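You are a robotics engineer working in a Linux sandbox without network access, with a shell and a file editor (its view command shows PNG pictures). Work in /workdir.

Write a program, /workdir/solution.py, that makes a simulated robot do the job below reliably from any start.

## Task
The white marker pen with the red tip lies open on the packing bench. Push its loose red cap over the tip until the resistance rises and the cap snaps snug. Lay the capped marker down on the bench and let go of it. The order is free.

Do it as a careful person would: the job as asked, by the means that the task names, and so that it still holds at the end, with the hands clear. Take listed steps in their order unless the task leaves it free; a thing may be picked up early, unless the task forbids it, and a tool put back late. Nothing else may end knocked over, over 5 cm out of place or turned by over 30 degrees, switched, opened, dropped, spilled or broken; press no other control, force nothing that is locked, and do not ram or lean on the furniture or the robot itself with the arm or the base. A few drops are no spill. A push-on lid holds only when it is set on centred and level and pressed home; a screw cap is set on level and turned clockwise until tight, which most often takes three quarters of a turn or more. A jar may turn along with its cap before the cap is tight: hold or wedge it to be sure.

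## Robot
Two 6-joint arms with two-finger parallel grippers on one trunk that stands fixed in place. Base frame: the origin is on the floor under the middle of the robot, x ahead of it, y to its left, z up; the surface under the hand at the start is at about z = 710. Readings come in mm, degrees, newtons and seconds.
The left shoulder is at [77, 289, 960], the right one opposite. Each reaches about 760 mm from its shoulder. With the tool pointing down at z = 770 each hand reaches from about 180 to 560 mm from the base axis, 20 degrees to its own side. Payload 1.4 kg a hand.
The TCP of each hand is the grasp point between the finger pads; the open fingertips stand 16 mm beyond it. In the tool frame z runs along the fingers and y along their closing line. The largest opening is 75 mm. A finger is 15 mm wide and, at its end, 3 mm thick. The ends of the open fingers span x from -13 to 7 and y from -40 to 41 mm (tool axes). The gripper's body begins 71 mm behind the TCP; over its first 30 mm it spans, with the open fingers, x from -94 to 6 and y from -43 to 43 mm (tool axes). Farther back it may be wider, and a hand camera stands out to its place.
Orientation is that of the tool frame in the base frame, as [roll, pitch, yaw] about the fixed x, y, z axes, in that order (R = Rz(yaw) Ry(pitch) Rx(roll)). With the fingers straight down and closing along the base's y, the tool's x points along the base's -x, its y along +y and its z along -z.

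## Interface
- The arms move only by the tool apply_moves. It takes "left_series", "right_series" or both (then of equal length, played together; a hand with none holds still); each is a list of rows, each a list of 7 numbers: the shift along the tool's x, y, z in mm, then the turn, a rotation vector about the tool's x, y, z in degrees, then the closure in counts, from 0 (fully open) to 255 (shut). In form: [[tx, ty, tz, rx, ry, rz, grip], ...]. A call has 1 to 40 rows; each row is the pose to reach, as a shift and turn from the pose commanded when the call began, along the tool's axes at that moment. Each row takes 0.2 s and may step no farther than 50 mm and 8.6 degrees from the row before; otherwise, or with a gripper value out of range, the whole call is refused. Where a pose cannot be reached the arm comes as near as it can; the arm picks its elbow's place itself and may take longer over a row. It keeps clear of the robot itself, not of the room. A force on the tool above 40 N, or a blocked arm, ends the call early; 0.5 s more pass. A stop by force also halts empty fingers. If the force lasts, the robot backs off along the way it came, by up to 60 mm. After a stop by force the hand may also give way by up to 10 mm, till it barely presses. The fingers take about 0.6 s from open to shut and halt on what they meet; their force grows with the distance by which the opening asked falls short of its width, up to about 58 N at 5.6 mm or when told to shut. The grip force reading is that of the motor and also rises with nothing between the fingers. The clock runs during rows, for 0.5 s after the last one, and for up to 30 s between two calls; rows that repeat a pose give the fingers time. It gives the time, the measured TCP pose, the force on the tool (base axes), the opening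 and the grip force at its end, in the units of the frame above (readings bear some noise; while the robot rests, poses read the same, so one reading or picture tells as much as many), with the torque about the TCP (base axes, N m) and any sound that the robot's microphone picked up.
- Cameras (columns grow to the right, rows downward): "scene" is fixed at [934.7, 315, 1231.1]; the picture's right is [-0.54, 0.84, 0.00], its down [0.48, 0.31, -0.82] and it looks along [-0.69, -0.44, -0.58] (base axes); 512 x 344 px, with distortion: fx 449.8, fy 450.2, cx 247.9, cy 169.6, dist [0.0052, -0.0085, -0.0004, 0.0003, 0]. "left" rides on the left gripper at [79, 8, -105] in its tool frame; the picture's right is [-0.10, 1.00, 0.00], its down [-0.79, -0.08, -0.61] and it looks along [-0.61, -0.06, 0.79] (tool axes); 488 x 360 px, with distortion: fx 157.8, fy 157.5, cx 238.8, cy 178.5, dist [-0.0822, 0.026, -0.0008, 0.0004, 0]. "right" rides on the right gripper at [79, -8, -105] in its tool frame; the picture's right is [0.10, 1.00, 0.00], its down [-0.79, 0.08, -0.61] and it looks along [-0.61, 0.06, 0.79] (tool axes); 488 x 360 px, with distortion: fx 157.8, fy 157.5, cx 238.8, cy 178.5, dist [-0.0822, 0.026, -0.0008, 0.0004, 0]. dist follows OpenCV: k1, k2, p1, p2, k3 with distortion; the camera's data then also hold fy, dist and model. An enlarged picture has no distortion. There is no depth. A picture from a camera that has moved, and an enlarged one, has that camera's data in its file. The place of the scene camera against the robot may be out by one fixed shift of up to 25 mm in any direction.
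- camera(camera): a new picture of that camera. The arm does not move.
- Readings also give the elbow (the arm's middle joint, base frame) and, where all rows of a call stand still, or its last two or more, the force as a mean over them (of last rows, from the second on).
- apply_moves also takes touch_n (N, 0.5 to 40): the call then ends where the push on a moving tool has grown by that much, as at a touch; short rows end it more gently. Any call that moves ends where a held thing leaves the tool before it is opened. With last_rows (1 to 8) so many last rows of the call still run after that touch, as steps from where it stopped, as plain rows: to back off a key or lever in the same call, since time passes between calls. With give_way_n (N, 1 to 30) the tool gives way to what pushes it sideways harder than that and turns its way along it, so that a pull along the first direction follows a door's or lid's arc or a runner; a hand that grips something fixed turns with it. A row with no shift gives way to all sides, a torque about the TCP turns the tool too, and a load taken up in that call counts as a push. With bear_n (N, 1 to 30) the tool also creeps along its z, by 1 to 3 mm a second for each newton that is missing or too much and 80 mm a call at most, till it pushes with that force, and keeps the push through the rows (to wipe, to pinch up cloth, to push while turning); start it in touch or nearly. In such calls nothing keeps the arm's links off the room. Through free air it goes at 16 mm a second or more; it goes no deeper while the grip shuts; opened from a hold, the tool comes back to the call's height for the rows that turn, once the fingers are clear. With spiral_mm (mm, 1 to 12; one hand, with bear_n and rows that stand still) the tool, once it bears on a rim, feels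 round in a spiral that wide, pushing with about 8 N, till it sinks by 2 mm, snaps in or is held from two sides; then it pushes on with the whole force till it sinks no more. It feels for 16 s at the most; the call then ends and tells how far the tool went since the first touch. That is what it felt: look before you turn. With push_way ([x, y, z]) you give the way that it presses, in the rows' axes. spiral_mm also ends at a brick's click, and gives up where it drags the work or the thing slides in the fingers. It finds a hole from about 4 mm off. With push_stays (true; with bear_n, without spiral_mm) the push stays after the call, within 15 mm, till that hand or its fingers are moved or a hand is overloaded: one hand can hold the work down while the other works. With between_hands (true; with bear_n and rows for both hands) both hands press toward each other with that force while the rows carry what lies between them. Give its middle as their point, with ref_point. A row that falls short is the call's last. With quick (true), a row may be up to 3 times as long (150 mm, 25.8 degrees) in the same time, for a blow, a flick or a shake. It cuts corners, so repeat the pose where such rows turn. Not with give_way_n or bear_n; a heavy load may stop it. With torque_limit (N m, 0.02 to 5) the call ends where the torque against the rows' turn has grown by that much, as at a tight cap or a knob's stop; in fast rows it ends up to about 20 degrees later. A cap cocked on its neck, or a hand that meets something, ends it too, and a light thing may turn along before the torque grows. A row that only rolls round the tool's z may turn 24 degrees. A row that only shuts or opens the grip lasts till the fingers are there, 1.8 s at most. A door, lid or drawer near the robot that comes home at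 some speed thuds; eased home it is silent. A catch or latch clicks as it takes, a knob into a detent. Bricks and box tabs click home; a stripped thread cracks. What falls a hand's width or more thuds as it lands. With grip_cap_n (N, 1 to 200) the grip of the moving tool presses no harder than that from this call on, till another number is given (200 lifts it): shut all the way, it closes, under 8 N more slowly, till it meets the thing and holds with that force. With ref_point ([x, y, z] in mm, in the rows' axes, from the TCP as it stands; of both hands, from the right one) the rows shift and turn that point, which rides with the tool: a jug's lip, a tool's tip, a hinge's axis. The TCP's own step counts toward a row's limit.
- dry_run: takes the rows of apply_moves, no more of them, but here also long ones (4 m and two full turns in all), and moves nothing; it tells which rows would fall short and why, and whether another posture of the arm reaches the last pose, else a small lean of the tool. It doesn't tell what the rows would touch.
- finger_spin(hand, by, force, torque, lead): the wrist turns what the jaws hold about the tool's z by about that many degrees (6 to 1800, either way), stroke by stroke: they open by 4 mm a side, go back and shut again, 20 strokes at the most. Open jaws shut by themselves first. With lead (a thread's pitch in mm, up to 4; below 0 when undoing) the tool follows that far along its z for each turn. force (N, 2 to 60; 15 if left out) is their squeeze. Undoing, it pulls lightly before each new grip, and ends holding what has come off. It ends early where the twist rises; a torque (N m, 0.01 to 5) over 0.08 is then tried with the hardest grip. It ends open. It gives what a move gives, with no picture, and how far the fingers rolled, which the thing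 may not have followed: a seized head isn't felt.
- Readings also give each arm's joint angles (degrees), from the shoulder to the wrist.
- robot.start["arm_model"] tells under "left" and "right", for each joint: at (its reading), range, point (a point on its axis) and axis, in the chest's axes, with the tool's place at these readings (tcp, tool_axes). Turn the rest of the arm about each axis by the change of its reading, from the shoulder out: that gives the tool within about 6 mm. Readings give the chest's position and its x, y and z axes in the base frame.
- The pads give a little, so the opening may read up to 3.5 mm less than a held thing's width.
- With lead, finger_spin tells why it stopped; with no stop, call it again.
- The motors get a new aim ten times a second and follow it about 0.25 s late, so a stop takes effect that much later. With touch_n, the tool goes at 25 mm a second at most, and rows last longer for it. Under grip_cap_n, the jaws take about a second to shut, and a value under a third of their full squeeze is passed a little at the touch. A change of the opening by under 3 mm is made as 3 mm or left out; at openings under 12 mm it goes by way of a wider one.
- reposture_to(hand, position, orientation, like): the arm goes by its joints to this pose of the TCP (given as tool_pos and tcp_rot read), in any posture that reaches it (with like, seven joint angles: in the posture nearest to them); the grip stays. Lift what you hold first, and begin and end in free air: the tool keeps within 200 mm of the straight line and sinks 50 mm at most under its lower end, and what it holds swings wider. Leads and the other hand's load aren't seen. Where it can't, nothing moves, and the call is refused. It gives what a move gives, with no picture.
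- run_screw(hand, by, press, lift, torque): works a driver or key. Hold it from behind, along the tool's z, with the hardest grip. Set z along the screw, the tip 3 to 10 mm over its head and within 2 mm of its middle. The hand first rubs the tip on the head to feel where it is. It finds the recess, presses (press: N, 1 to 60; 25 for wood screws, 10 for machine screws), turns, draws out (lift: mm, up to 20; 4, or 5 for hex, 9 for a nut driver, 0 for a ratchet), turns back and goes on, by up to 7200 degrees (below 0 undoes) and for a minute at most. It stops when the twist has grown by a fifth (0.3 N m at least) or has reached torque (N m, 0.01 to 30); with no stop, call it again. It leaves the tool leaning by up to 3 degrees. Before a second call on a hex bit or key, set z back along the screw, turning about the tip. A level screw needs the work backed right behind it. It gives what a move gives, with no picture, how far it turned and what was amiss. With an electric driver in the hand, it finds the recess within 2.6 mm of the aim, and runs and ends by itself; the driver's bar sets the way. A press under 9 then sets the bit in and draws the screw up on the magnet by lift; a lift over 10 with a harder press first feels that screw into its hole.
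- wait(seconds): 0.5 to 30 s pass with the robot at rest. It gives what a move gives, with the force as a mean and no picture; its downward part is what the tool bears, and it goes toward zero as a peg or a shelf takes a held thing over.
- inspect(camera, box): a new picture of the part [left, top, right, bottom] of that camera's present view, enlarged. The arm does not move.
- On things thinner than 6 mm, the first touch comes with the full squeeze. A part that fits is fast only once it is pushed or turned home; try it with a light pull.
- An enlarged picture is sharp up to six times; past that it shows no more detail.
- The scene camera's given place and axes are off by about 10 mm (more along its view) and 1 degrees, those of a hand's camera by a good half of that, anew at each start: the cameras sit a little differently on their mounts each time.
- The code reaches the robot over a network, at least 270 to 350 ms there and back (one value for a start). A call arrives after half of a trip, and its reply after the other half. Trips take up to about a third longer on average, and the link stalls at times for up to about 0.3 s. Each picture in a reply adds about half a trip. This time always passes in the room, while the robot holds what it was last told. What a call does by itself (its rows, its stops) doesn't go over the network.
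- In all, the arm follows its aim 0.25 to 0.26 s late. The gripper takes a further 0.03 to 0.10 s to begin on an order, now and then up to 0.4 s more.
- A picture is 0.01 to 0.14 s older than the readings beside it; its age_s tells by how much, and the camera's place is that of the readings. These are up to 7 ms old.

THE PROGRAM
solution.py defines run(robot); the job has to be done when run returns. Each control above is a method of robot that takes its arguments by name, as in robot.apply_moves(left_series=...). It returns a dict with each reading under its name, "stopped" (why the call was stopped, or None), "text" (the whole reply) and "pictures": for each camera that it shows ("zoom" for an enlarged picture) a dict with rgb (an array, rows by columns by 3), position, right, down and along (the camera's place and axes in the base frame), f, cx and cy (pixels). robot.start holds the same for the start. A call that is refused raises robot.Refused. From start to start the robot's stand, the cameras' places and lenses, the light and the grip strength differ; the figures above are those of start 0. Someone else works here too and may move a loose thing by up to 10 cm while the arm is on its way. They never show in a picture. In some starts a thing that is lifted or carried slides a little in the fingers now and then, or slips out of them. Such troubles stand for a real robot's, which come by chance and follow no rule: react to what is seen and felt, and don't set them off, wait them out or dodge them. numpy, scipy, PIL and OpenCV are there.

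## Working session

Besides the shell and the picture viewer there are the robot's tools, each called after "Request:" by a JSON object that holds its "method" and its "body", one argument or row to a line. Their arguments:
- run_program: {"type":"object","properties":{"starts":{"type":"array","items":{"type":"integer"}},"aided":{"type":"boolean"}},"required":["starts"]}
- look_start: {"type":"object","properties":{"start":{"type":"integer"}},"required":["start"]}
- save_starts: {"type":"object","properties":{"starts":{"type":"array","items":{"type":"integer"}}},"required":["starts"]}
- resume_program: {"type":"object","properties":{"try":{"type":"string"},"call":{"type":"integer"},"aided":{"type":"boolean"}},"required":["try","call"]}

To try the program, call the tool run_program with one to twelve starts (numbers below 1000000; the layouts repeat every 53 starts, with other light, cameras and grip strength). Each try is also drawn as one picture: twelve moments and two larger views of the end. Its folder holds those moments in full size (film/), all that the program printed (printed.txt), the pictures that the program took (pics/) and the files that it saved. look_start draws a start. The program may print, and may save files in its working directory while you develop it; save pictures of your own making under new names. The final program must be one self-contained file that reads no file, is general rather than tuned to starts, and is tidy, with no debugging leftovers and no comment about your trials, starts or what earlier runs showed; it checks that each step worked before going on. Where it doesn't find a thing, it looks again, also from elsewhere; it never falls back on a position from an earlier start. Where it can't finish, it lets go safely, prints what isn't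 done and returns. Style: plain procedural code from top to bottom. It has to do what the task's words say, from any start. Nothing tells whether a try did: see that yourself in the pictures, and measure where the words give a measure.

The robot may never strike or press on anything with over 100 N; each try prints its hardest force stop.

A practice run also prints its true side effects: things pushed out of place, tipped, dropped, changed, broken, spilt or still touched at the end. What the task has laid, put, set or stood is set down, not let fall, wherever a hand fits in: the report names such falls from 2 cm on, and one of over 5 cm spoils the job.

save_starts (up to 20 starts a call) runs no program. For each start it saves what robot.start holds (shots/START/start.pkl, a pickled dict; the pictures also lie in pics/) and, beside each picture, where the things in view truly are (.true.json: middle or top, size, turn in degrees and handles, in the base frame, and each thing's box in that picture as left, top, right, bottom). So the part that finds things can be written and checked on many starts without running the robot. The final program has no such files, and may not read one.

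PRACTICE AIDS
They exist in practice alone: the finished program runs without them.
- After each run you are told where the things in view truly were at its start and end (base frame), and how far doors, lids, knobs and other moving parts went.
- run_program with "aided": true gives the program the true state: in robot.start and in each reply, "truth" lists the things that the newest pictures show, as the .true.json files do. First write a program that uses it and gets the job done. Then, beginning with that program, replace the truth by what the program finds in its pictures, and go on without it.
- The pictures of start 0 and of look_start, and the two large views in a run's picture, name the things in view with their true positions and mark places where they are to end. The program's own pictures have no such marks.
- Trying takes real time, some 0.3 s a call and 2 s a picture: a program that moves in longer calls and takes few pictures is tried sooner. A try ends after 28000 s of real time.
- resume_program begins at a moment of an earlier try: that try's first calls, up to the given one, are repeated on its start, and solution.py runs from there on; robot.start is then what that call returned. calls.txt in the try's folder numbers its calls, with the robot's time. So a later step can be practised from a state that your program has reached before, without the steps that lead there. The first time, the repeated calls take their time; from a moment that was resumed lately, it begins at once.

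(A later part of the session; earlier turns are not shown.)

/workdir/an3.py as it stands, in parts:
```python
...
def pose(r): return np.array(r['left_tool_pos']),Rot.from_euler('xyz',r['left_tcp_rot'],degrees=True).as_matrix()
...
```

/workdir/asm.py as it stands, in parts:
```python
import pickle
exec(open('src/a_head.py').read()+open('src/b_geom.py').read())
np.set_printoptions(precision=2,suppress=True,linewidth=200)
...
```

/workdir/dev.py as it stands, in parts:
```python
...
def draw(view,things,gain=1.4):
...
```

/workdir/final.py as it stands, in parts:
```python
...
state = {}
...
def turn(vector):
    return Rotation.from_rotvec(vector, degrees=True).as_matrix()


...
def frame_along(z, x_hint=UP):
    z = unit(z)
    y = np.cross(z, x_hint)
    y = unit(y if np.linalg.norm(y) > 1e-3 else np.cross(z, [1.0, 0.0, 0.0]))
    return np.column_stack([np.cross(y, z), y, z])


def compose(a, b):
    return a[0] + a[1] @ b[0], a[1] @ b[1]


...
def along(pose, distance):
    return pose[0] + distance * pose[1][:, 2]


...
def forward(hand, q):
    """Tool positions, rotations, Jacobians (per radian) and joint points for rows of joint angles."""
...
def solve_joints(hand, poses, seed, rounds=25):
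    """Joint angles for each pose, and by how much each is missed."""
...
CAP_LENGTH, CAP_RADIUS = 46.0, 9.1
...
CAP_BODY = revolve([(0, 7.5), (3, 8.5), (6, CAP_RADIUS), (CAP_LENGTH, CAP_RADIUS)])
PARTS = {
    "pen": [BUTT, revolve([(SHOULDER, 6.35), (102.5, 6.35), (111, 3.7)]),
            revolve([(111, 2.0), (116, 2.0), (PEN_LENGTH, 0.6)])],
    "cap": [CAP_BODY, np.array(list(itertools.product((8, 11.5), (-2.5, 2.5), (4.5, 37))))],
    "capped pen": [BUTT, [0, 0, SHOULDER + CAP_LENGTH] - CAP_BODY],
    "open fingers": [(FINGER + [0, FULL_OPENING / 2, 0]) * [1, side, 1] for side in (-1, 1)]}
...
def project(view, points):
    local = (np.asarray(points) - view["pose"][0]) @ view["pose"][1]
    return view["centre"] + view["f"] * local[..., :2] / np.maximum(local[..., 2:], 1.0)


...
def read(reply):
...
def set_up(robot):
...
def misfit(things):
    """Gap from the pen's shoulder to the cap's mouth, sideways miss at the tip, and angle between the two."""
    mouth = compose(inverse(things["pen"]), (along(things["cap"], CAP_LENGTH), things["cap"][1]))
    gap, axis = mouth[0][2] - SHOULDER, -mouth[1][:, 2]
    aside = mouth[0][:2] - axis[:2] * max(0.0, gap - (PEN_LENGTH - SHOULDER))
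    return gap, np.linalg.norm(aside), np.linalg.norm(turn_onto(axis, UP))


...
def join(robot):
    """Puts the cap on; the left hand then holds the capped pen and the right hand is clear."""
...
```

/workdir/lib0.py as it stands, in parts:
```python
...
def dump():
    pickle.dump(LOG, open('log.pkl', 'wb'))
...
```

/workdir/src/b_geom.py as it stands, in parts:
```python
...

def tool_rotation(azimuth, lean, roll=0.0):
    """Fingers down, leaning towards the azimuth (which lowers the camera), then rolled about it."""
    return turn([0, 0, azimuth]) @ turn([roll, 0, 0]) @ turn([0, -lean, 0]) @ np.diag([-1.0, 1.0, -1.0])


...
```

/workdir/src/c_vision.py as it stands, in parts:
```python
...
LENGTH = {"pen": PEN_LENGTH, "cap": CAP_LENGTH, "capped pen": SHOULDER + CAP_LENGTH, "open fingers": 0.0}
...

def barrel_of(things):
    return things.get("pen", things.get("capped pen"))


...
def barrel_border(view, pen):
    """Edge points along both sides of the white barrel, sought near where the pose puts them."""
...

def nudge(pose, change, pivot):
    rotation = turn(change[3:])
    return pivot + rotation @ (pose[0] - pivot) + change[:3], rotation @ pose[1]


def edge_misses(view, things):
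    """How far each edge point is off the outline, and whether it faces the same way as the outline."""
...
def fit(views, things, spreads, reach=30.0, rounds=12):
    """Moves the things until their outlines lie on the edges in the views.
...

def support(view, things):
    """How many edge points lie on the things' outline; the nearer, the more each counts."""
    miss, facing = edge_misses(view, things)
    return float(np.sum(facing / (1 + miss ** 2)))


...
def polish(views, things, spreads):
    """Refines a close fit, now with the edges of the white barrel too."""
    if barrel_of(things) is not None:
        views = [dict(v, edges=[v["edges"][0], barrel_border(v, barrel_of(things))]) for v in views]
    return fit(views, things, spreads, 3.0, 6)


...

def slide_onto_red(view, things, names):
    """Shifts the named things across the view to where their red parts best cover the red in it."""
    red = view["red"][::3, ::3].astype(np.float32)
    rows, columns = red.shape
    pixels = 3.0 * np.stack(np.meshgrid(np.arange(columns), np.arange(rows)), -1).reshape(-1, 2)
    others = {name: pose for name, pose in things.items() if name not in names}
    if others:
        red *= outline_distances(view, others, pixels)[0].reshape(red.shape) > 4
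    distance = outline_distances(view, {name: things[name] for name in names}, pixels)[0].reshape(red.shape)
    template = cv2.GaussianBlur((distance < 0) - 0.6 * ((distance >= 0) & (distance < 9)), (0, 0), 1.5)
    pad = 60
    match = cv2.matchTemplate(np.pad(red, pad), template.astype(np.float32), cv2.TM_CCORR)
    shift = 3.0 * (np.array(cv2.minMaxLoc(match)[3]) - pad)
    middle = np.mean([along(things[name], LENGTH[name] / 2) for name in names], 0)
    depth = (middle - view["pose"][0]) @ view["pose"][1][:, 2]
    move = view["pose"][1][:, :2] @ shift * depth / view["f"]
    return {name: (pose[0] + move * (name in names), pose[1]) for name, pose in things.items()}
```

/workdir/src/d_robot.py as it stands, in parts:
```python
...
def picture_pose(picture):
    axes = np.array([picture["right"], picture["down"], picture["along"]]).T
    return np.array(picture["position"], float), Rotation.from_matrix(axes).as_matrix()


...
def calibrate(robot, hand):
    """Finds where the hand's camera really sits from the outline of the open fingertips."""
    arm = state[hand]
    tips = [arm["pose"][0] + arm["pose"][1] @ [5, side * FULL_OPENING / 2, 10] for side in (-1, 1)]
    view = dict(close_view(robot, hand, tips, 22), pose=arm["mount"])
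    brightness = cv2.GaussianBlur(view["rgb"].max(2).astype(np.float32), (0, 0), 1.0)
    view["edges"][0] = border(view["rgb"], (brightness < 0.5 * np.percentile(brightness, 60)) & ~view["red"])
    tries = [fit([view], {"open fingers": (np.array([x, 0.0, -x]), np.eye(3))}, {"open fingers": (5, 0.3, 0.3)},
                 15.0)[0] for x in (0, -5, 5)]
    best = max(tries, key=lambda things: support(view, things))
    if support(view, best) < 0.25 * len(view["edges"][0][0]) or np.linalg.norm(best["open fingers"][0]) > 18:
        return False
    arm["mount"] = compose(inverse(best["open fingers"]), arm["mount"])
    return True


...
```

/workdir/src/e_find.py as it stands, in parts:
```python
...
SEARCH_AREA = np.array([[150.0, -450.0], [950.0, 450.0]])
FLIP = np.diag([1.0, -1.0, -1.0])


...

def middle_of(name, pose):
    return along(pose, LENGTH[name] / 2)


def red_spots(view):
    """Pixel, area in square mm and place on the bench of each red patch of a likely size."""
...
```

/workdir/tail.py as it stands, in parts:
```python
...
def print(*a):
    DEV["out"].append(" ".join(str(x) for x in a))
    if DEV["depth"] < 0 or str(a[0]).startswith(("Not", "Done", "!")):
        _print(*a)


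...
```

View /workdir/m.png

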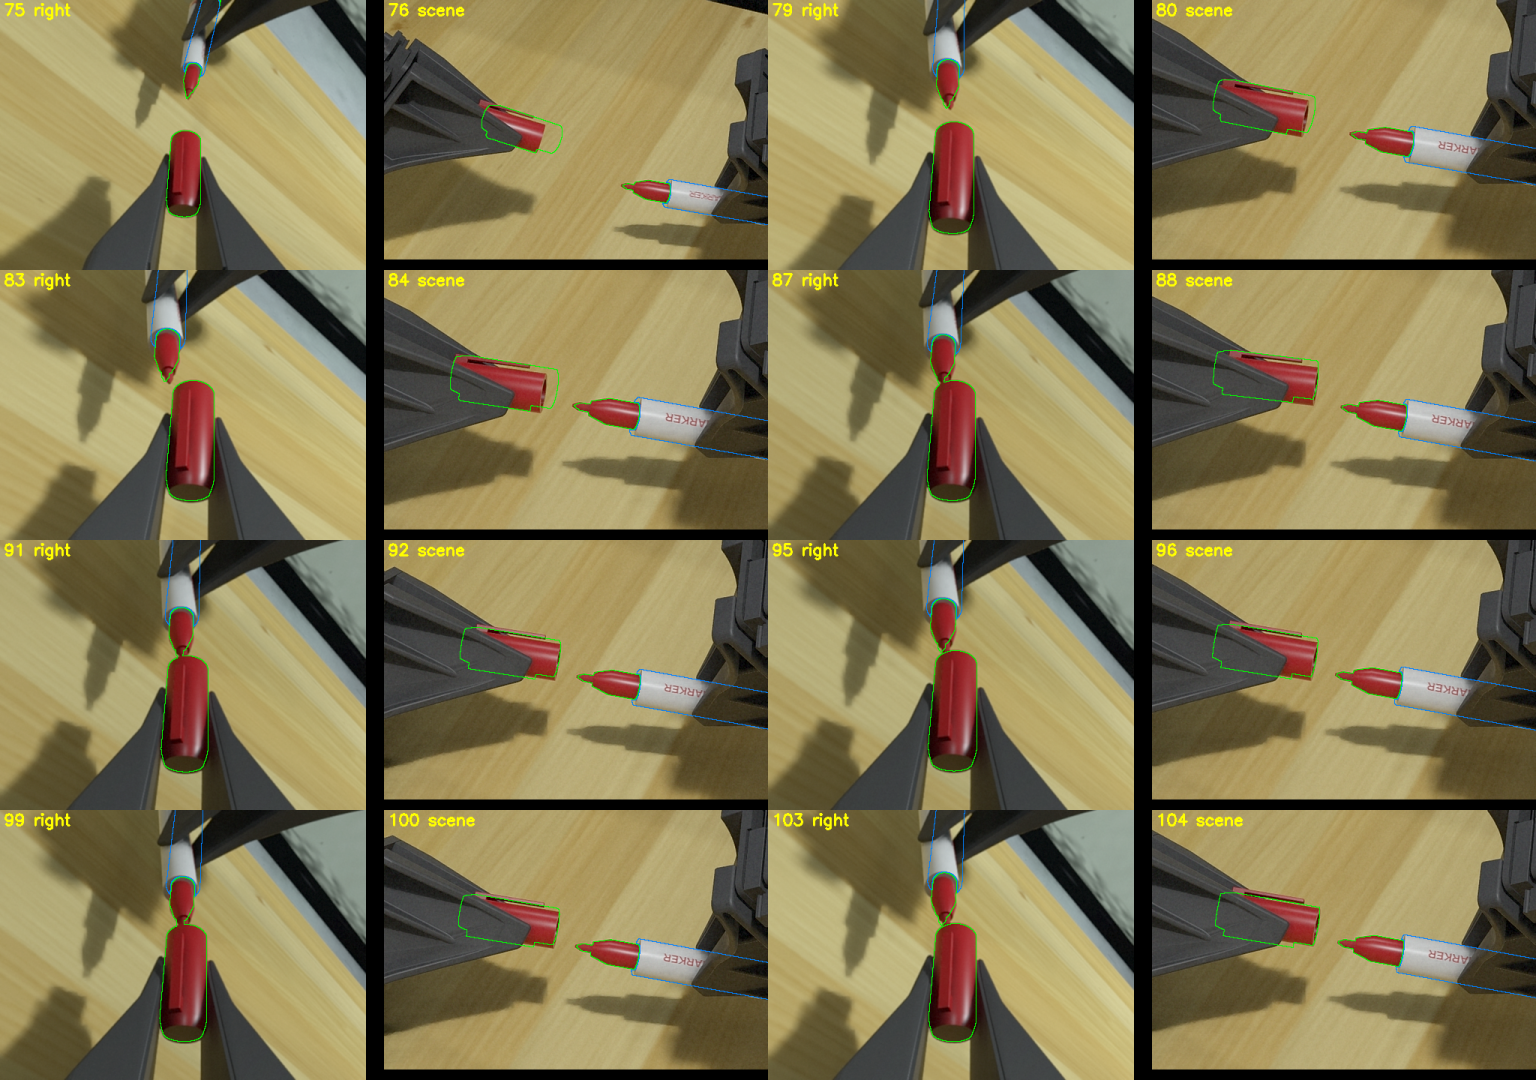

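```bash
cd /workdir && cat > an4.py <<'E'
exec(open('/workdir/dev.py').read())
import sys
rows=[]
for d in sorted(glob.glob('runs/01[0-2]_start*')):
    if not os.path.exists(d+'/log.pkl'): continue
    L=pickle.load(open(d+'/log.pkl','rb')); state.clear(); state.update(L['state'])
    sgn=np.zeros(6); qprev=None; info={}
    for n,name,kw,r in L['log']:
        if 'right_tool_pos' not in r: continue
        read(r); q=state['right']['q'].copy()
        if qprev is not None:
            dq=q-qprev; sgn=np.where(abs(dq)>0.12,np.sign(dq),sgn)
        qprev=q; info[n]=(q,sgn.copy(),state['left']['pose'][0].copy(),state['right']['force'].copy())
    prev=None
    for n,cam,v,things in L['draw']:
        if cam=='right' and things and len(things)==2:
            k=max(i for i in info if i<=n); q,s,lp,F=info[k]
            tip=along(things['pen'],108); g=misfit(things)[0]
            cur=(tip,q,s,lp,g,F,things['pen'][1][:,2])
            if prev is not None and np.linalg.norm(prev[3]-lp)<0.8 and 20<g<58 and prev[4]<58 and abs(F[2])<9:
                rows.append((d[5:],n,prev,cur))
            prev=cur
A=[];B=[]
for d,n,p,c in rows:
    state.clear(); state.update(L['state'])
    J=joint_torques  # unused
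    tcp,_,jac,_=forward('right',c[1]); Jp=jac[0,:3]+np.cross(jac[0,3:].T,c[0]-tcp[0]).T
    Fm=frame_along(c[6])
    ds=(c[2]-p[2])/2
    dt=Fm.T@(c[0]-p[0])
    A.append(np.c_[Fm.T@Jp*np.radians(1)*ds, Fm.T@Jp*np.radians(1)*(c[1]-p[1])/10]); B.append(dt)
    print(d,n,'gap %.0f->%.0f'%(p[4],c[4]),'dtip(up,side,ax)',dt.round(1),'ds',ds.astype(int),'dq',(c[1]-p[1]).round(1))
A=np.vstack(A);B=np.concatenate(B)
for cols in (6,12):
    x=np.linalg.solve(A[:,:cols].T@A[:,:cols]+3*np.eye(cols),A[:,:cols].T@B); print(x, B.reshape(-1,3).std(0),(B-A[:,:cols]@x).reshape(-1,3).std(0))
E
python3 an4.py | sed 's/  */ /g'
```

```text
010_start3 44 gap 48->39 dtip(up,side,ax) [-1. 0.2 -1.3] ds [ 0 -1 0 0 1 -1] dq [ 1.4 -1.6 2.6 -6.1 0.8 5.3]
010_start3 47 gap 39->38 dtip(up,side,ax) [-0.5 0.3 -0.1] ds [ 0 0 1 -1 0 1] dq [ 0.1 -0.3 1. -1.4 0.4 0.6]
010_start3 50 gap 38->21 dtip(up,side,ax) [-1.9 -0.1 -1.5] ds [ 0 0 0 0 -1 0] dq [ 2.4 -1.2 3.5 -8.2 -0.2 6.6]
010_start3 97 gap 47->41 dtip(up,side,ax) [-2.3 0.6 -1.5] ds [ 0 0 -1 1 1 0] dq [ 0.9 -0.4 2.9 -7.1 -3. 5. ]
010_start3 133 gap 51->40 dtip(up,side,ax) [-0.5 -1.4 -1.6] ds [0 0 0 0 0 0] dq [ 1.4 1.7 -1.6 -1.2 1.2 1.8]
010_start3 135 gap 40->20 dtip(up,side,ax) [ 0.4 -0.3 0.7] ds [0 0 0 0 0 0] dq [ 2.3 1.8 -2. -1.5 1.3 2. ]
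010_start3 149 gap 30->39 dtip(up,side,ax) [-1.1 -1. -1.4] ds [ 1 0 -1 1 1 -1] dq [-0.4 -3.4 3.9 0.9 2.9 -1.4]
010_start3 152 gap 39->38 dtip(up,side,ax) [-0.6 -0.5 -0.9] ds [0 1 0 0 0 0] dq [ 0. 1. -1. -0.2 0.3 0.3]
010_start3 162 gap 48->36 dtip(up,side,ax) [0.1 0.6 0.8] ds [0 0 0 0 0 0] dq [ 1.2 1.5 -1.5 -1.4 0.9 1.6]
010_start3 236 gap 51->38 dtip(up,side,ax) [-0.8 -0.4 -0.6] ds [0 0 0 0 0 0] dq [ 1.7 -0.2 1.8 -4.5 1. 3.8]
010_start3 238 gap 38->22 dtip(up,side,ax) [-2. -0.8 -0.9] ds [0 0 0 0 0 0] dq [ 2.2 0. 0.9 -3.8 0.4 3.6]
010_start3 307 gap 47->36 dtip(up,side,ax) [2.1 1.3 1.5] ds [ 1 -1 0 -1 1 1] dq [ 1.4 -0.2 0. -1.7 1.1 2.2]
010_start3 310 gap 36->37 dtip(up,side,ax) [-0.2 -0.4 0.9] ds [-1 0 1 0 0 -1] dq [-0.1 -1.3 1. 0. 0.3 -0.2]
010_start3 312 gap 37->22 dtip(up,side,ax) [-0.5 0.3 -0.8] ds [1 0 0 0 0 1] dq [ 2.1 0.1 1. -3.4 0.4 3.5]
010_start3 335 gap 48->38 dtip(up,side,ax) [1.2 0.6 1.2] ds [-1 0 0 1 -1 0] dq [ 1.3 -0.5 1. -1.5 1. 1.9]
010_start3 340 gap 27->44 dtip(up,side,ax) [-0. -1.6 1.6] ds [-1 1 -1 1 -1 -1] dq [-2.3 0.4 -2.5 6.3 -0.5 -5.2]
010_start3 343 gap 44->38 dtip(up,side,ax) [ 1.3 2.1 -0.4] ds [ 1 -1 0 0 1 0] dq [ 0.8 -0.2 0.9 -1.9 1. 1.4]
010_start3 345 gap 38->22 dtip(up,side,ax) [-1.6 -0.3 -0.7] ds [ 0 0 1 -1 0 1] dq [ 2.1 -0.7 2.5 -4.8 0.3 4.1]
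010_start3 365 gap 52->38 dtip(up,side,ax) [-0.4 0.8 -0.3] ds [ 0 0 1 -1 0 0] dq [ 1.8 -0.1 2.3 -4.7 0.9 3. ]
010_start3 367 gap 38->23 dtip(up,side,ax) [-2.5 -1.5 -2.4] ds [0 0 0 0 0 0] dq [ 2.4 -0. 1.3 -4.3 1. 4.2]
010_start3 377 gap 40->38 dtip(up,side,ax) [-1.2 1.5 0.1] ds [ 1 0 0 -1 0 1] dq [ 0.7 -1.3 0.4 -1.5 1.5 2.1]
010_start3 379 gap 38->39 dtip(up,side,ax) [-1.2 -1.4 0.2] ds [-1 0 0 0 0 0] dq [-0.2 -0.1 1. -0.4 -0. -0.1]
010_start6 68 gap 51->38 dtip(up,side,ax) [ 0.1 -1. -0.9] ds [ 0 -1 0 -1 0 0] dq [ 1.7 -0.3 2.1 -6. 0. 4.8]
010_start6 71 gap 38->22 dtip(up,side,ax) [-0.2 -1.4 -3.3] ds [0 0 0 0 0 0] dq [ 2.6 -0.6 1.8 -5.5 0.2 5.2]
010_start6 126 gap 51->38 dtip(up,side,ax) [ 0.8 -0.4 -0.8] ds [0 0 1 0 0 0] dq [ 1.8 0.7 0.3 -3.5 2.1 3.1]
010_start6 163 gap 51->40 dtip(up,side,ax) [-0.1 -1. -1.7] ds [0 0 0 0 1 0] dq [ 1.8 0.4 -0.2 -2.1 1.3 1.9]
010_start6 168 gap 20->44 dtip(up,side,ax) [-0.6 -0.7 0.9] ds [-1 -1 1 0 -1 0] dq [-3. -2.9 2.8 2.8 -2.3 -2.7]
010_start6 171 gap 44->40 dtip(up,side,ax) [-1.7 1.1 -1.4] ds [ 1 1 -1 0 0 -1] dq [ 0.8 0.5 -1.3 0.7 0.3 -0.3]
010_start6 173 gap 40->38 dtip(up,side,ax) [-0.2 -0.3 -0.6] ds [0 0 0 0 0 1] dq [ 0.2 0.8 -0.2 -0.6 -0.1 0.2]
010_start6 175 gap 38->22 dtip(up,side,ax) [ 2. -1.2 -0.8] ds [0 0 0 0 1 0] dq [ 2.1 1.8 -1.5 -2.9 1.4 3. ]
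010_start6 211 gap 56->41 dtip(up,side,ax) [ 1.1 0.6 -0.8] ds [0 0 0 0 0 0] dq [ 3.2 5.8 -2. -10.7 3.9 6.2]
010_start6 214 gap 41->21 dtip(up,side,ax) [ 0.3 -0.1 0.2] ds [0 0 0 0 0 0] dq [ 3.1 1.8 -3.2 -1.5 3.9 2.5]
011_start4 43 gap 50->38 dtip(up,side,ax) [-0.4 -0.2 -0.2] ds [ 0 0 0 -1 0 1] dq [ 1.5 0.4 -0.5 -1.4 0.4 1.3]
011_start7 43 gap 50->39 dtip(up,side,ax) [-0.1 -0.6 -0.3] ds [0 0 0 0 0 0] dq [ 1.4 -1.2 4.3 -7.4 -0.2 4.8]
011_start7 46 gap 39->23 dtip(up,side,ax) [-0.8 -0.7 -1.3] ds [0 0 0 0 1 0] dq [ 2.4 -0.4 1.4 -4.9 0.3 4.4]
012_start10 43 gap 50->38 dtip(up,side,ax) [-0.5 0.5 -0.1] ds [0 0 0 0 0 0] dq [ 1.4 -0.4 2.2 -3.7 -0.3 2.1]
012_start10 46 gap 38->20 dtip(up,side,ax) [-1.2 0.2 -0.9] ds [0 0 0 0 1 0] dq [ 2.4 0.1 1.4 -4.9 0.2 4.4]
012_start11 46 gap 50->37 dtip(up,side,ax) [-0.5 -0.7 0.4] ds [ 0 -1 1 -1 0 1] dq [ 1.4 0.2 2.6 -6.1 -1. 4.1]
012_start11 50 gap 37->39 dtip(up,side,ax) [-0.3 -0.1 -0.4] ds [0 0 0 0 1 0] dq [-0.1 -0.5 -0.8 1.3 0.4 -0.3]
012_start11 54 gap 39->40 dtip(up,side,ax) [0.1 0.3 0.1] ds [ 0 0 -1 1 0 -1] dq [-0. 0.1 0.1 -0.5 -0.1 0.3]
012_start11 58 gap 40->39 dtip(up,side,ax) [ 0.7 -0.2 -0.2] ds [0 0 0 0 0 1] dq [ 0.1 -0.1 0.5 -0.3 0.2 0.1]
012_start11 61 gap 39->26 dtip(up,side,ax) [-3.3 -0.3 -5.4] ds [ 1 0 1 -1 0 0] dq [ 2.5 -1.2 2.6 -5.4 -0. 4.4]
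012_start11 64 gap 26->41 dtip(up,side,ax) [ 1.2 -0.5 3.4] ds [-1 1 -1 1 0 -1] dq [-2.4 2. -3.9 6.4 -0. -5.4]
012_start11 71 gap 33->35 dtip(up,side,ax) [-0.6 -0.6 2.6] ds [-1 1 -1 1 0 -1] dq [-0.5 2.3 -5.5 8.5 -0.3 -5.9]
012_start11 88 gap 49->37 dtip(up,side,ax) [-1.4 -0.8 0.7] ds [-1 -1 1 -1 0 1] dq [ 1.2 -2. 6.3 -9.7 -1.4 6.6]
012_start11 91 gap 37->23 dtip(up,side,ax) [-1.7 0.4 -3. ] ds [1 0 0 0 0 0] dq [ 2.2 -1.2 2.4 -6.1 -0.2 4.9]
012_start11 95 gap 23->40 dtip(up,side,ax) [ 1.6 -0.2 4.5] ds [-1 1 -1 1 0 0] dq [-2.8 4.1 -7. 11.8 -0.6 -9.1]
012_start11 98 gap 40->21 dtip(up,side,ax) [-2.7 0.7 -1.7] ds [ 1 -1 1 -1 1 0] dq [ 2.6 -3.6 6.9 -11.5 0.4 8.7]
012_start12 45 gap 49->38 dtip(up,side,ax) [ 0.7 -0.9 -0.4] ds [ 0 -1 1 -1 0 1] dq [ 1.4 -0.5 3.8 -8.1 -0.9 5.7]
012_start12 48 gap 38->22 dtip(up,side,ax) [-0.4 -0.3 -2.6] ds [0 0 0 0 1 0] dq [ 2.5 -1. 2.5 -6.2 0.4 5.1]
012_start13 43 gap 49->38 dtip(up,side,ax) [-0.6 -0.4 -0.3] ds [ 0 -1 0 0 0 0] dq [ 1.4 -0.5 1.9 -3.3 -0.4 2.6]
012_start14 46 gap 43->34 dtip(up,side,ax) [-0.1 -1. 1.1] ds [ 0 -1 0 0 0 0] dq [ 1.3 -0.1 -1.9 4. 4.2 -2.6]
012_start14 50 gap 34->34 dtip(up,side,ax) [ 0.3 -1. 2.4] ds [-1 0 0 0 -1 0] dq [-0.5 0.1 -0.1 0.3 -0.5 -0.2]
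012_start14 54 gap 34->40 dtip(up,side,ax) [ 0.4 0.5 -1.9] ds [ 1 0 1 -1 1 0] dq [-0.3 -0.9 0.5 -0.6 0.1 0.5]
012_start14 57 gap 40->25 dtip(up,side,ax) [-0.3 -0.4 -1.7] ds [0 0 0 0 0 1] dq [ 2.1 -0.8 3.2 -7.3 0.5 5.9]
012_start14 119 gap 46->41 dtip(up,side,ax) [ 1.6 0.3 -3. ] ds [ 1 -1 1 -1 1 1] dq [ 1.4 3.9 -9.2 9.8 1.5 -4.4]
012_start14 123 gap 41->36 dtip(up,side,ax) [-0.4 -0.7 2.2] ds [-1 1 -1 0 0 -1] dq [ 0.5 -0.4 -0.8 0.8 0.4 0. ]
012_start14 130 gap 33->33 dtip(up,side,ax) [-0.1 -0.1 2.4] ds [-1 1 -1 0 -1 0] dq [-0.2 2.9 -7.2 8.4 -0.5 -4.8]
012_start14 134 gap 33->38 dtip(up,side,ax) [ 0.8 0.3 -0.2] ds [ 1 -1 1 0 1 -1] dq [-0.6 -1.2 2.1 -0.5 0.3 -0.2]
012_start14 137 gap 38->25 dtip(up,side,ax) [-0.2 -0.2 -1.8] ds [0 0 0 0 0 1] dq [ 1.9 -0.7 2. -5.2 -0. 4.2]
012_start16 44 gap 49->38 dtip(up,side,ax) [ 0.7 -0.3 -0.1] ds [ 0 -1 0 0 0 0] dq [ 1.4 -1.7 5.1 -8. 0. 5.3]
012_start16 47 gap 38->21 dtip(up,side,ax) [ 0.2 -0.1 -0.4] ds [0 0 0 0 0 0] dq [ 2.3 -0.3 1.4 -4.6 0.1 4.1]
012_start5 43 gap 52->37 dtip(up,side,ax) [ 0.2 -0.5 0.9] ds [ 0 -1 0 1 1 -1] dq [ 1.7 -0.2 1.6 -3.8 -0.3 2.9]
012_start9 44 gap 48->39 dtip(up,side,ax) [ 0. 0.4 -1.7] ds [ 1 0 0 -1 1 1] dq [ 1.5 -0.1 -0.1 -2.1 0.2 2.3]
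012_start9 47 gap 39->21 dtip(up,side,ax) [-1.2 -0.4 -0.6] ds [ 0 -1 0 0 0 0] dq [ 2.5 -0.9 2.2 -5.9 1.4 5.3]
[ 0.22 0.03 0.04 0.1 0.11 -0.01] [1.09 0.73 1.61] [1.12 0.63 1.22]
[ 0.18 0.08 0.02 0.03 0.12 -0.12 0.46 -0.17 0.27 0.42 0.42 0.37] [1.09 0.73 1.61] [0.98 0.65 1.05]
```

```bash
cd /workdir && cat > an5.py <<'E'
exec(open('/workdir/dev.py').read())
import sys
def series(d,hand):
    L=pickle.load(open(d+'/log.pkl','rb'))
    class R: start=L['start']
    set_up(R); cmd=state[hand]['pose']; out=[]; qp=state[hand]['q']; qc_prev=qp
    for n,name,kw,r in L['log']:
        if name!='apply_moves': continue
        read(r); q=state[hand]['q']
        if hand+'_series' in kw:
            row=kw[hand+'_series'][-1]; cmd=compose(cmd,(np.array(row[:3]),turn(row[3:6])))
            if r['stopped']: cmd=state[hand]['pose']
            qc=solve_joints(hand,[cmd],q)[0][0]
            out.append((n,q.copy(),q-qp,qc-q,qc-qc_prev,state[hand]['force'],len(kw[hand+'_series']))); qc_prev=qc
        qp=q
    return out
if __name__=='__main__':
    for n,q,dq,e,dc,F,k in series(sys.argv[1],'right'):
        if int(sys.argv[2])<=n<=int(sys.argv[3]): print(n,k,'dq',dq,'cmd-q',e,'F',F)
E
python3 an5.py runs/012_start11 35 75 | sed 's/  */ /g'
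```

```text
35 30 dq [-20.22 30.57 -38.91 39.5 -54.15 56.61] cmd-q [-0.15 0.42 0.32 -0.4 -0.72 0.45] F [-4.9 -0.1 2. ]
37 5 dq [ 3.78 -0.81 4.72 -8.53 -1.14 6.17] cmd-q [ 0.2 -1.13 0.81 -0.9 -0.66 0.48] F [ 3.4 -2. -1.5]
40 9 dq [ 1.87 4.74 -0.9 -4.85 -7.63 2.03] cmd-q [ 0.14 0.53 -0.19 0.07 -0.59 -0.05] F [-7.2 0.5 4. ]
41 3 dq [-0.31 0.01 0.08 0.95 0.08 -0.87] cmd-q [ 0.05 0.87 -0.68 0.8 0.1 -0.41] F [-1.4 0.5 1.5]
44 4 dq [ 1.69 0.4 0.91 -3.69 -0.87 3.13] cmd-q [ 0.07 0.48 0.83 -0.89 -0.59 0.49] F [0.8 0.1 0.8]
45 3 dq [-0.28 -0.25 1.65 -2.44 -0.14 0.92] cmd-q [-0.23 -0.92 0.05 0.49 -0.44 -0.16] F [ 3. 0.4 -3.7]
48 3 dq [-0.02 -0.07 -1.58 2.69 0.4 -1.12] cmd-q [-0.23 -1.15 0.27 -0.2 0.33 -0.06] F [ 0.2 0.5 -1.5]
49 3 dq [-0.05 -0.43 0.79 -1.39 0.04 0.8 ] cmd-q [-0.17 -0.97 0.89 -0.7 0.5 0.44] F [ 2.4 0.8 -1.7]
52 3 dq [ 0.17 0.08 1.31 -1.48 -0.06 0.52] cmd-q [-0. 0.45 0.08 -0.14 -0.3 0.2 ] F [-1.1 -0.6 1.4]
53 3 dq [-0.21 0.05 -1.24 0.96 0.01 -0.25] cmd-q [-0.16 0.51 -0.1 0.08 -0.4 -0.39] F [-3.4 0.6 1.5]
56 3 dq [ 0.27 -0.07 0.83 -0.85 0.23 -0.41] cmd-q [ 0.06 -0.89 0.3 -0.18 0.25 0.08] F [ 0.3 -0.5 -1. ]
57 3 dq [-0.21 -0.02 -0.3 0.53 -0.01 0.55] cmd-q [-0.1 -0.96 -0.22 0.25 0.22 0.13] F [-0.4 -0.2 -1.5]
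60 6 dq [ 2.47 -1.22 2.59 -5.42 -0.02 4.42] cmd-q [ 0.26 -0.78 0.13 -0.29 0.66 0.37] F [ 3.9 -0.9 -2.7]
63 6 dq [-2.44 2.04 -3.92 6.41 -0.02 -5.39] cmd-q [-0.14 0.96 -0.8 0.7 -0.4 -0.52] F [-7.9 1.5 4.1]
66 6 dq [ 1.66 -0.41 3. -7.45 -0.53 5.72] cmd-q [ 1.12 -0.94 0.27 -0.02 -0.41 0.19] F [ 4.9 -2.2 -3. ]
69 4 dq [ 0.45 0.95 -3.22 6.49 -0.31 -4.54] cmd-q [-0.24 1.14 -1.51 1.54 -0.56 -0.96] F [-4.9 0. 1.7]
70 4 dq [-0.99 1.36 -2.31 2.04 -0.01 -1.33] cmd-q [-0.3 0.57 -0.42 0.47 -0.71 -0.16] F [-4.5 0.4 2.5]
73 5 dq [ 0.77 -1.52 4.33 -7.94 0.03 6.06] cmd-q [ 1.15 -1.16 0.3 -0.04 0.25 0.28] F [ 5. -4.2 -2.9]
```

```bash
cd /workdir && python3 - <<'E'
import pickle, numpy as np
np.set_printoptions(precision=2,suppress=True,linewidth=200)
L=pickle.load(open('runs/012_start11/log.pkl','rb'))
for n,name,kw,r in L['log'][39:62]:
    p=r.get('pictures',{}).get('zoom')
    print(n,name,r.get('t'),r.get('right_tool_pos'),r.get('right_joint angles'),p and (p['position'],p.get('age_s')))
print(L['log'][45][3]['text'][:600])
E
```

```text
40 apply_moves 93.9 [438.8, -50.2, 794.5] [12.0, 64.0, 0.0, 80.4, 41.4, 29.2, 71.2] None
41 apply_moves 95.4 [437.2, -53.0, 794.3] [11.7, 64.1, 0.0, 80.4, 42.4, 29.3, 70.2] None
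42 inspect None None None (array([ 428.5, -112.6,  911.2]), 0.038)
43 inspect None None None (array([1213.4, -168.8, 1477. ]), 0.06)
44 apply_moves 101.4 [433.8, -40.0, 790.2] [13.4, 64.4, 0.0, 81.6, 38.4, 28.4, 73.5] None
45 apply_moves 102.8 [433.2, -42.1, 786.9] [13.1, 64.2, 0.0, 83.0, 36.2, 28.3, 74.3] None
46 inspect None None None (array([ 424.6, -103.7,  903.2]), 0.044)
47 inspect None None None (array([1213.4, -168.8, 1477. ]), 0.09)
48 apply_moves 108.8 [435.1, -42.2, 791.6] [13.1, 64.1, 0.0, 81.6, 38.8, 28.7, 73.2] None
49 apply_moves 110.3 [436.0, -42.3, 791.8] [13.0, 63.7, 0.0, 82.2, 37.5, 28.7, 74.0] None
50 inspect None None None (array([ 426.7, -103.4,  908.4]), 0.017)
51 inspect None None None (array([1213.4, -168.8, 1477. ]), 0.083)
52 apply_moves 116.2 [431.9, -41.9, 787.2] [13.2, 63.7, 0.0, 83.6, 35.9, 28.6, 74.6] None
53 apply_moves 117.7 [436.7, -42.4, 790.7] [13.0, 63.8, 0.0, 82.4, 36.9, 28.6, 74.3] None
54 inspect None None None (array([ 427. , -103.5,  907.1]), 0.047)
55 inspect None None None (array([1213.4, -168.8, 1477. ]), 0.073)
56 apply_moves 123.2 [433.0, -41.4, 787.8] [13.3, 63.7, 0.0, 83.2, 36.0, 28.8, 73.9] None
57 apply_moves 124.8 [434.8, -42.5, 789.1] [13.1, 63.7, 0.0, 82.9, 36.6, 28.9, 74.4] None
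58 inspect None None None (array([ 425.5, -103.1,  906. ]), 0.022)
59 inspect None None None (array([1213.4, -168.8, 1477. ]), 0.088)
60 apply_moves 130.2 [427.9, -24.9, 789.5] [15.5, 62.5, 0.0, 85.5, 31.1, 28.9, 78.8] None
61 inspect None None None (array([418.3, -85.6, 906.2]), 0.049)
62 inspect None None None (array([1213.4, -168.8, 1477. ]), 0.068)
2.88 times; it has an f, cx and cy of its own
```

```bash
cd /workdir && cat > ov2.py <<'E'
# python3 ov2.py rundir n n n ... : raw + overlay, enlarged centre
import sys
exec(open('/workdir/dev.py').read())
L=pickle.load(open(sys.argv[1]+'/log.pkl','rb'))
ns=[int(x) for x in sys.argv[2:]]
ims=[]
for n,cam,v,things in L['draw']:
    if n in ns or n-1 in ns:
        c=project(v,along(things['cap'],CAP_LENGTH)).astype(int)
        a=draw(dict(v,edges=[]),None); b=draw(dict(v,edges=[]),things)
        x0,y0=np.clip(c-[95,95],0,[a.shape[1]-190,a.shape[0]-190])
        ims.append(np.vstack([cv2.resize(i[y0:y0+190,x0:x0+190],None,fx=2,fy=2,interpolation=cv2.INTER_CUBIC) for i in (a,b)]))
cv2.imwrite('m.png',np.hstack(ims))
E
python3 ov2.py runs/012_start11 61 67
```

```text
(no output)
```

View /workdir/m.png

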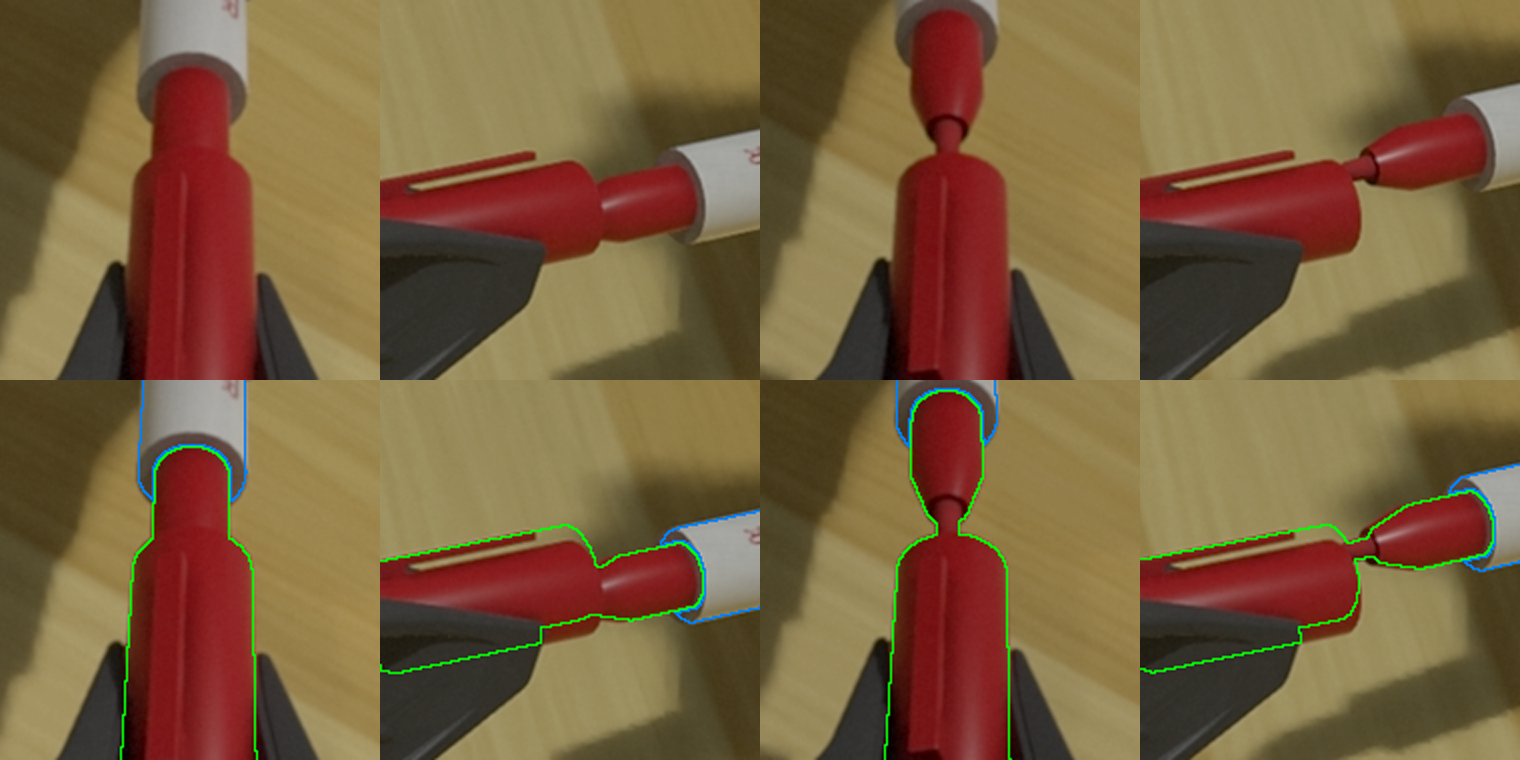

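```bash
cd /workdir && python3 - <<'E'
import pickle, numpy as np
np.set_printoptions(precision=0,suppress=True,linewidth=200)
o=[]
for s in range(40):
    D=pickle.load(open(f'shots/{s}/start.pkl','rb')); p=D['pictures']['scene']
    v=np.array(p['position'])-[440,20,810]
    o.append('%d: az%.0f el%.0f d%.0f f%.0f'%(s,np.degrees(np.arctan2(v[1],v[0])),np.degrees(np.arcsin(v[2]/np.linalg.norm(v))),np.linalg.norm(v),p['f']))
print(' | '.join(o))
E
grep -n "views\[\|views =\|fit(\|polish(" src/*.py | cut -c1-150
```

```text
0: az31 el36 d713 f450 | 1: az-51 el54 d713 f476 | 2: az3 el51 d706 f409 | 3: az-39 el38 d731 f444 | 4: az23 el56 d1074 f476 | 5: az22 el33 d1059 f476 | 6: az-31 el41 d756 f429 | 7: az6 el49 d703 f409 | 8: az28 el42 d694 f435 | 9: az18 el34 d718 f437 | 10: az14 el50 d711 f408 | 11: az-14 el40 d1039 f476 | 12: az-6 el46 d739 f418 | 13: az-27 el41 d1037 f476 | 14: az26 el42 d695 f432 | 15: az4 el42 d733 f416 | 16: az24 el40 d701 f426 | 17: az22 el40 d685 f433 | 18: az-25 el32 d1101 f476 | 19: az4 el45 d701 f418 | 20: az7 el50 d703 f410 | 21: az12 el45 d733 f412 | 22: az-9 el35 d690 f456 | 23: az6 el44 d696 f419 | 24: az-44 el48 d733 f439 | 25: az26 el44 d1063 f476 | 26: az7 el45 d698 f415 | 27: az-1 el51 d707 f414 | 28: az-17 el45 d704 f425 | 29: az-12 el41 d681 f434 | 30: az-1 el55 d709 f407 | 31: az-24 el42 d698 f443 | 32: az31 el44 d693 f435 | 33: az1 el39 d694 f435 | 34: az6 el54 d708 f405 | 35: az27 el46 d712 f417 | 36: az-28 el59 d716 f414 | 37: az19 el38 d684 f434 | 38: az0 el43 d1045 f476 | 39: az19 el56 d711 f476
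src/c_vision.py:163:def fit(views, things, spreads, reach=30.0, rounds=12):
src/c_vision.py:180:        return moved, views[:1] + [dict(v, pose=nudge(v["pose"], c, middle))
src/c_vision.py:181:                                   for v, c in zip(views[1:], x[len(things):])]
src/c_vision.py:223:def polish(views, things, spreads):
src/c_vision.py:226:        views = [dict(v, edges=[v["edges"][0], barrel_border(v, barrel_of(things))]) for v in views]
src/c_vision.py:227:    return fit(views, things, spreads, 3.0, 6)
src/c_vision.py:232:    tries = [fit([view], {"cap": (cap[0], cap[1] @ turn([0, 0, roll]))}, {"cap": spread}, 6.0, 7)[0]
src/d_robot.py:188:    tries = [fit([view], {"open fingers": (np.array([x, 0.0, -x]), np.eye(3))}, {"open fingers": (5, 0.3, 0.3)},
src/e_find.py:56:    things = fit([view], {name: pose}, {name: spread})[0]
src/e_find.py:59:    return polish([view], things, {name: spread})[0][name]
src/e_find.py:94:    tries = [fit([view], things, spreads, 20.0)[0] for things in ({name: pose}, slide_onto_red(view, {name: pose}, [name]))]
src/e_find.py:95:    things = polish([view], max(tries, key=lambda things: support(view, things)), spreads)[0]
src/g_join.py:76:        shift = slide_onto_red(views[1], things, names)["cap"][0] - things["cap"][0]
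src/g_join.py:77:        starts.append([views[0], dict(views[1], pose=(views[1]["pose"][0] - shift, views[1]["pose"][1]))])
src/g_join.py:78:    fits = [fit(start, things, spreads, reach, 9)[::-1] for start in starts]
src/g_join.py:79:    return max((polish(*one, spreads) for one in fits), key=total_support)
src/g_join.py:83:    things, views = fitted
src/g_join.py:92:        state["scene"]["pose"] = views[1]["pose"]
src/g_join.py:102:    views = pair_views(robot, things, ("right", "scene"), 28)
src/g_join.py:106:        start = fit(views[:1], slide_onto_red(views[0], start, ["pen"]), dict(spreads, pen=(10, 1, 0.1)), 20.0)[0]
src/g_join.py:108:    things, views = max(fits, key=total_support)
src/g_join.py:109:    if overlap(views[0], things, "pen", 1) < 0.55 or overlap(views[0], things, "cap") < 0.5:
src/g_join.py:111:    scene_sees_both = overlap(views[1], things, "pen", 1) > 0.55 and overlap(views[1], things, "cap") > 0.25
src/g_join.py:113:    return remember(things, views[:1 + scene_sees_both])
src/g_join.py:119:    views = pair_views(robot, things, state["cameras"], 16)
src/g_join.py:127:    cap = fit([view], {"cap": cap}, {"cap": (1.0, 1.0, 5)}, 4.0, 6)[0]["cap"]
src/g_join.py:136:def misfit(things):
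src/g_join.py:167:        gap, aside, angle = misfit(things)
src/g_join.py:198:        print("push", force, "strayed %.1f" % strayed, [state[h]["force"] for h in HANDS], both_held() and "gap %.1f" % misfit(expec
src/g_join.py:206:        gap = misfit(expected_pair())[0]
src/g_join.py:207:        fast = push(-5, 4) and misfit(expected_pair())[0] < gap + 8 and closed_up(robot)
```

```bash
cd /workdir && nproc && cp -r src src_v12 && python3 - <<'E'
s=open('src/c_vision.py').read()
old=s[s.index('def fit(views'):s.index('def support(')]
new='''def fit(view, things, spreads, reach=30.0, rounds=12):
    """Moves the things until their outlines lie on the edges in the view.

    The spreads say how far each thing may stray from its given pose (shift, tilt, roll), and reach
    from how many pixels away an edge may pull at first. Things without a spread stay as they are."""
    spread = np.concatenate([np.repeat(values, (3, 2, 1)) for values in spreads.values()])

    def placed(x):
        moved = dict(things)
        for name, c in zip(spreads, x.reshape(-1, 6)):
            position, rotation = things[name]
            moved[name] = nudge((position, rotation @ turn([0, 0, c[5]])), c[:3], rotation[:, :2] @ c[3:5],
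                                middle_of(name, things[name]))
        return moved

    x = np.zeros(len(spread))
    for scale in np.r_[np.geomspace(reach, 1.0, rounds - 2), 1.0, 1.0]:
        miss, facing = edge_misses(view, placed(x))
        slopes = np.column_stack([(edge_misses(view, placed(x + 0.1 * e))[0] - miss) / 0.1 for e in np.eye(len(x))])
        weight = facing / (1 + (miss / scale) ** 2) ** 2 / (2.0 * scale) ** 2 * (np.abs(slopes).max(1) < 20)
        normal = slopes.T @ (weight[:, None] * slopes) + np.diag(spread ** -2.0)
        step = np.linalg.solve(normal, slopes.T @ (weight * miss) + x / spread ** 2)
        x -= step / max(1.0, np.abs(step).max() / 12)
    return placed(x)


def best_fit(view, starts, spreads, reach, rounds=9):
    return max((fit(view, things, spreads, reach, rounds) for things in starts), key=lambda things: support(view, things))


'''
s=s.replace(old,new)
old=s[s.index('def polish('):s.index('def slide_onto_red(')]
new='''def polish(view, things, spreads):
    """Refines a close fit, now with the edges of the white barrel too."""
    if barrel_of(things) is not None:
        view = dict(view, edges=[view["edges"][0], barrel_border(view, barrel_of(things))])
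    return fit(view, things, spreads, 3.0, 6)


def with_clip(view, things, spread):
    """Fits the cap with its clip at several places around it and keeps the best."""
    position, rotation = things["cap"]
    starts = [dict(things, cap=(position, rotation @ turn([0, 0, roll]))) for roll in range(0, 360, 45)]
    return best_fit(view, starts, {"cap": spread}, 8.0, 7)


'''
s=s.replace(old,new)
s=s.replace('''def nudge(pose, change, pivot):
    rotation = turn(change[3:])
    return pivot + rotation @ (pose[0] - pivot) + change[:3], rotation @ pose[1]


''','')
s=s.replace('''def barrel_of(things):''','''def middle_of(name, pose):
    return along(pose, LENGTH[name] / 2)


def barrel_of(things):''')
s=s.replace("middle = np.mean([along(things[name], LENGTH[name] / 2) for name in names], 0)","middle = np.mean([middle_of(name, things[name]) for name in names], 0)")
open('src/c_vision.py','w').write(s)

s=open('src/b_geom.py').read()
s=s.replace('''def tool_rotation(''','''def nudge(pose, shift, vector, pivot):
    rotation = turn(vector)
    return pivot + rotation @ (pose[0] - pivot) + shift, rotation @ pose[1]


def tool_rotation(''')
open('src/b_geom.py','w').write(s)

s=open('src/d_robot.py').read()
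old=s[s.index('    tries = [fit([view], {"open fingers"'):s.index('    if support(view, best) < 0.25')]
new='''    starts = [{"open fingers": (np.array([x, 0.0, -x]), np.eye(3))} for x in (0, -5, 5)]
    best = best_fit(view, starts, {"open fingers": (5, 0.3, 0.3)}, 15.0, 12)
'''
s=s.replace(old,new)
open('src/d_robot.py','w').write(s)

s=open('src/e_find.py').read()
s=s.replace('''def middle_of(name, pose):
    return along(pose, LENGTH[name] / 2)


''','').replace('FLIP = np.diag([1.0, -1.0, -1.0])\n','')
s=s.replace('''    things = fit([view], {name: pose}, {name: spread})[0]
    if name == "cap":
        return with_clip(view, things["cap"], (5, 3, 20))
    return polish([view], things, {name: spread})[0][name]''','''    things = fit(view, {name: pose}, {name: spread})
    return (with_clip(view, things, (5, 3, 20)) if name == "cap" else polish(view, things, {name: spread}))[name]''')
s=s.replace('''    tries = [fit([view], things, spreads, 20.0)[0] for things in ({name: pose}, slide_onto_red(view, {name: pose}, [name]))]
    things = polish([view], max(tries, key=lambda things: support(view, things)), spreads)[0]
''','''    things = best_fit(view, [{name: pose}, slide_onto_red(view, {name: pose}, [name])], spreads, 20.0, 12)
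    things = polish(view, things, spreads)
''')
open('src/e_find.py','w').write(s)
E
cat > mkpairs.py <<'E'
exec(open('/workdir/dev.py').read())
out=[]
for d in sorted(glob.glob('runs/01[0-2]_start*')):
    if not os.path.exists(d+'/log.pkl'): continue
    L=pickle.load(open(d+'/log.pkl','rb'))
    rep={n:r for n,_,_,r in L['log']}
    D=L['draw']
    for i,(n,cam,v,things) in enumerate(D[:-1]):
        if cam=='right' and things and len(things)==2 and D[i+1][1]=='scene' and D[i+1][0]==n+1:
            tr={t['name'][-3:]:t for k in (n,n+1) for t in rep[k].get('truth',[]) if t['name'].startswith('marker')}
            k=max(j for j in rep if j<n and 'right_tool_pos' in rep[j])
            out.append(dict(d=d[5:],n=n,right=v,scene=D[i+1][2],things=things,truth=tr,nominal=picture_pose(L['start']['pictures']['scene']),tcp=np.array(rep[k]['right_tool_pos']),rot=rep[k]['right_tcp_rot'],lrot=rep[k]['left_tcp_rot']))
pickle.dump(out,open('pairs.pkl','wb')); print(len(out), out[-1]['truth'])
E
python3 mkpairs.py
```

```text
2
146 {'pen': {'name': 'marker pen', 'centre': [401.0, 56.0, 768.0], 'size': [18.0, 18.0, 119.0], 'yaw': -152.0, 'tilt': 81, 'foot_top_z': [746.0, 790.0]}, 'cap': {'name': 'marker cap', 'centre': [418.0, -4.0, 778.0], 'size': [18.0, 20.0, 46.0], 'yaw': 33.0, 'tilt': 81, 'foot_top_z': [763.0, 794.0]}}
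```

```bash
cd /workdir && cat > t10.py <<'E'
exec(open('/workdir/dev.py').read())
P=pickle.load(open('pairs.pkl','rb'))
S=[p for p in P if 33<misfit(p['things'])[0]<55 and p['d'][:3]!='010']
seen={}
for p in S: seen.setdefault(p['d'],p)
S=list(seen.values())
box=lambda x,y,z: np.array(list(itertools.product(x,(-y,y),z)),float)
def setclip(xi,xo,y,z0,z1,foot):
    PARTS['cap']=[CAP_BODY,box((xi,xo),y,(z0,z1)),box((8,xo),y,(z0,foot))]
setclip(10.6,12,2.2,4.5,37,10)
F=[]
for p in S:
    v=p['scene']; th=p['things']
    th=fit(v,th,{'pen':(5,3,.1),'cap':(4,2,10)},10.)
    th=with_clip(v,th,(4,2,20)); F.append((v,th))
def score(par):
    setclip(*par); return sum(support(v,fit(v,th,{'cap':(2,2,10)},2.,4)) for v,th in F)
par=[10.6,12,2.2,4.5,37,10]; best=score(par)
for it in range(2):
    for i,st in enumerate((.4,.4,.5,1.,1.,1.5)):
        for sg in (1,-1):
            while True:
                c=list(par); c[i]+=sg*st; s=score(c)
                if s>best+0.5: par,best=c,s
                else: break
    print(par,best)
setclip(*par)
ims=[]
for v,th in F:
    th=fit(v,th,{'cap':(2,2,10)},2.,4)
    c=project(v,along(th['cap'],CAP_LENGTH-10)).astype(int); b=draw(dict(v,edges=[]),th)
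    x0,y0=np.clip(c-[110,70],0,[b.shape[1]-220,b.shape[0]-140]); ims.append(cv2.resize(b[y0:y0+140,x0:x0+220],None,fx=1.75,fy=1.75,interpolation=cv2.INTER_CUBIC))
while len(ims)%4: ims.append(ims[0]*0)
cv2.imwrite('m.png',np.vstack([np.hstack(ims[i:i+4]) for i in range(0,len(ims),4)]))
E
time python3 t10.py
```

```text
[10.6, 12, 2.7, 4.5, 38.0, 10] 2104.4007419453524
[10.6, 12, 2.7, 4.5, 38.0, 10] 2104.4007419453524
real	0m21.819s
user	0m23.890s
sys	0m1.109s
```

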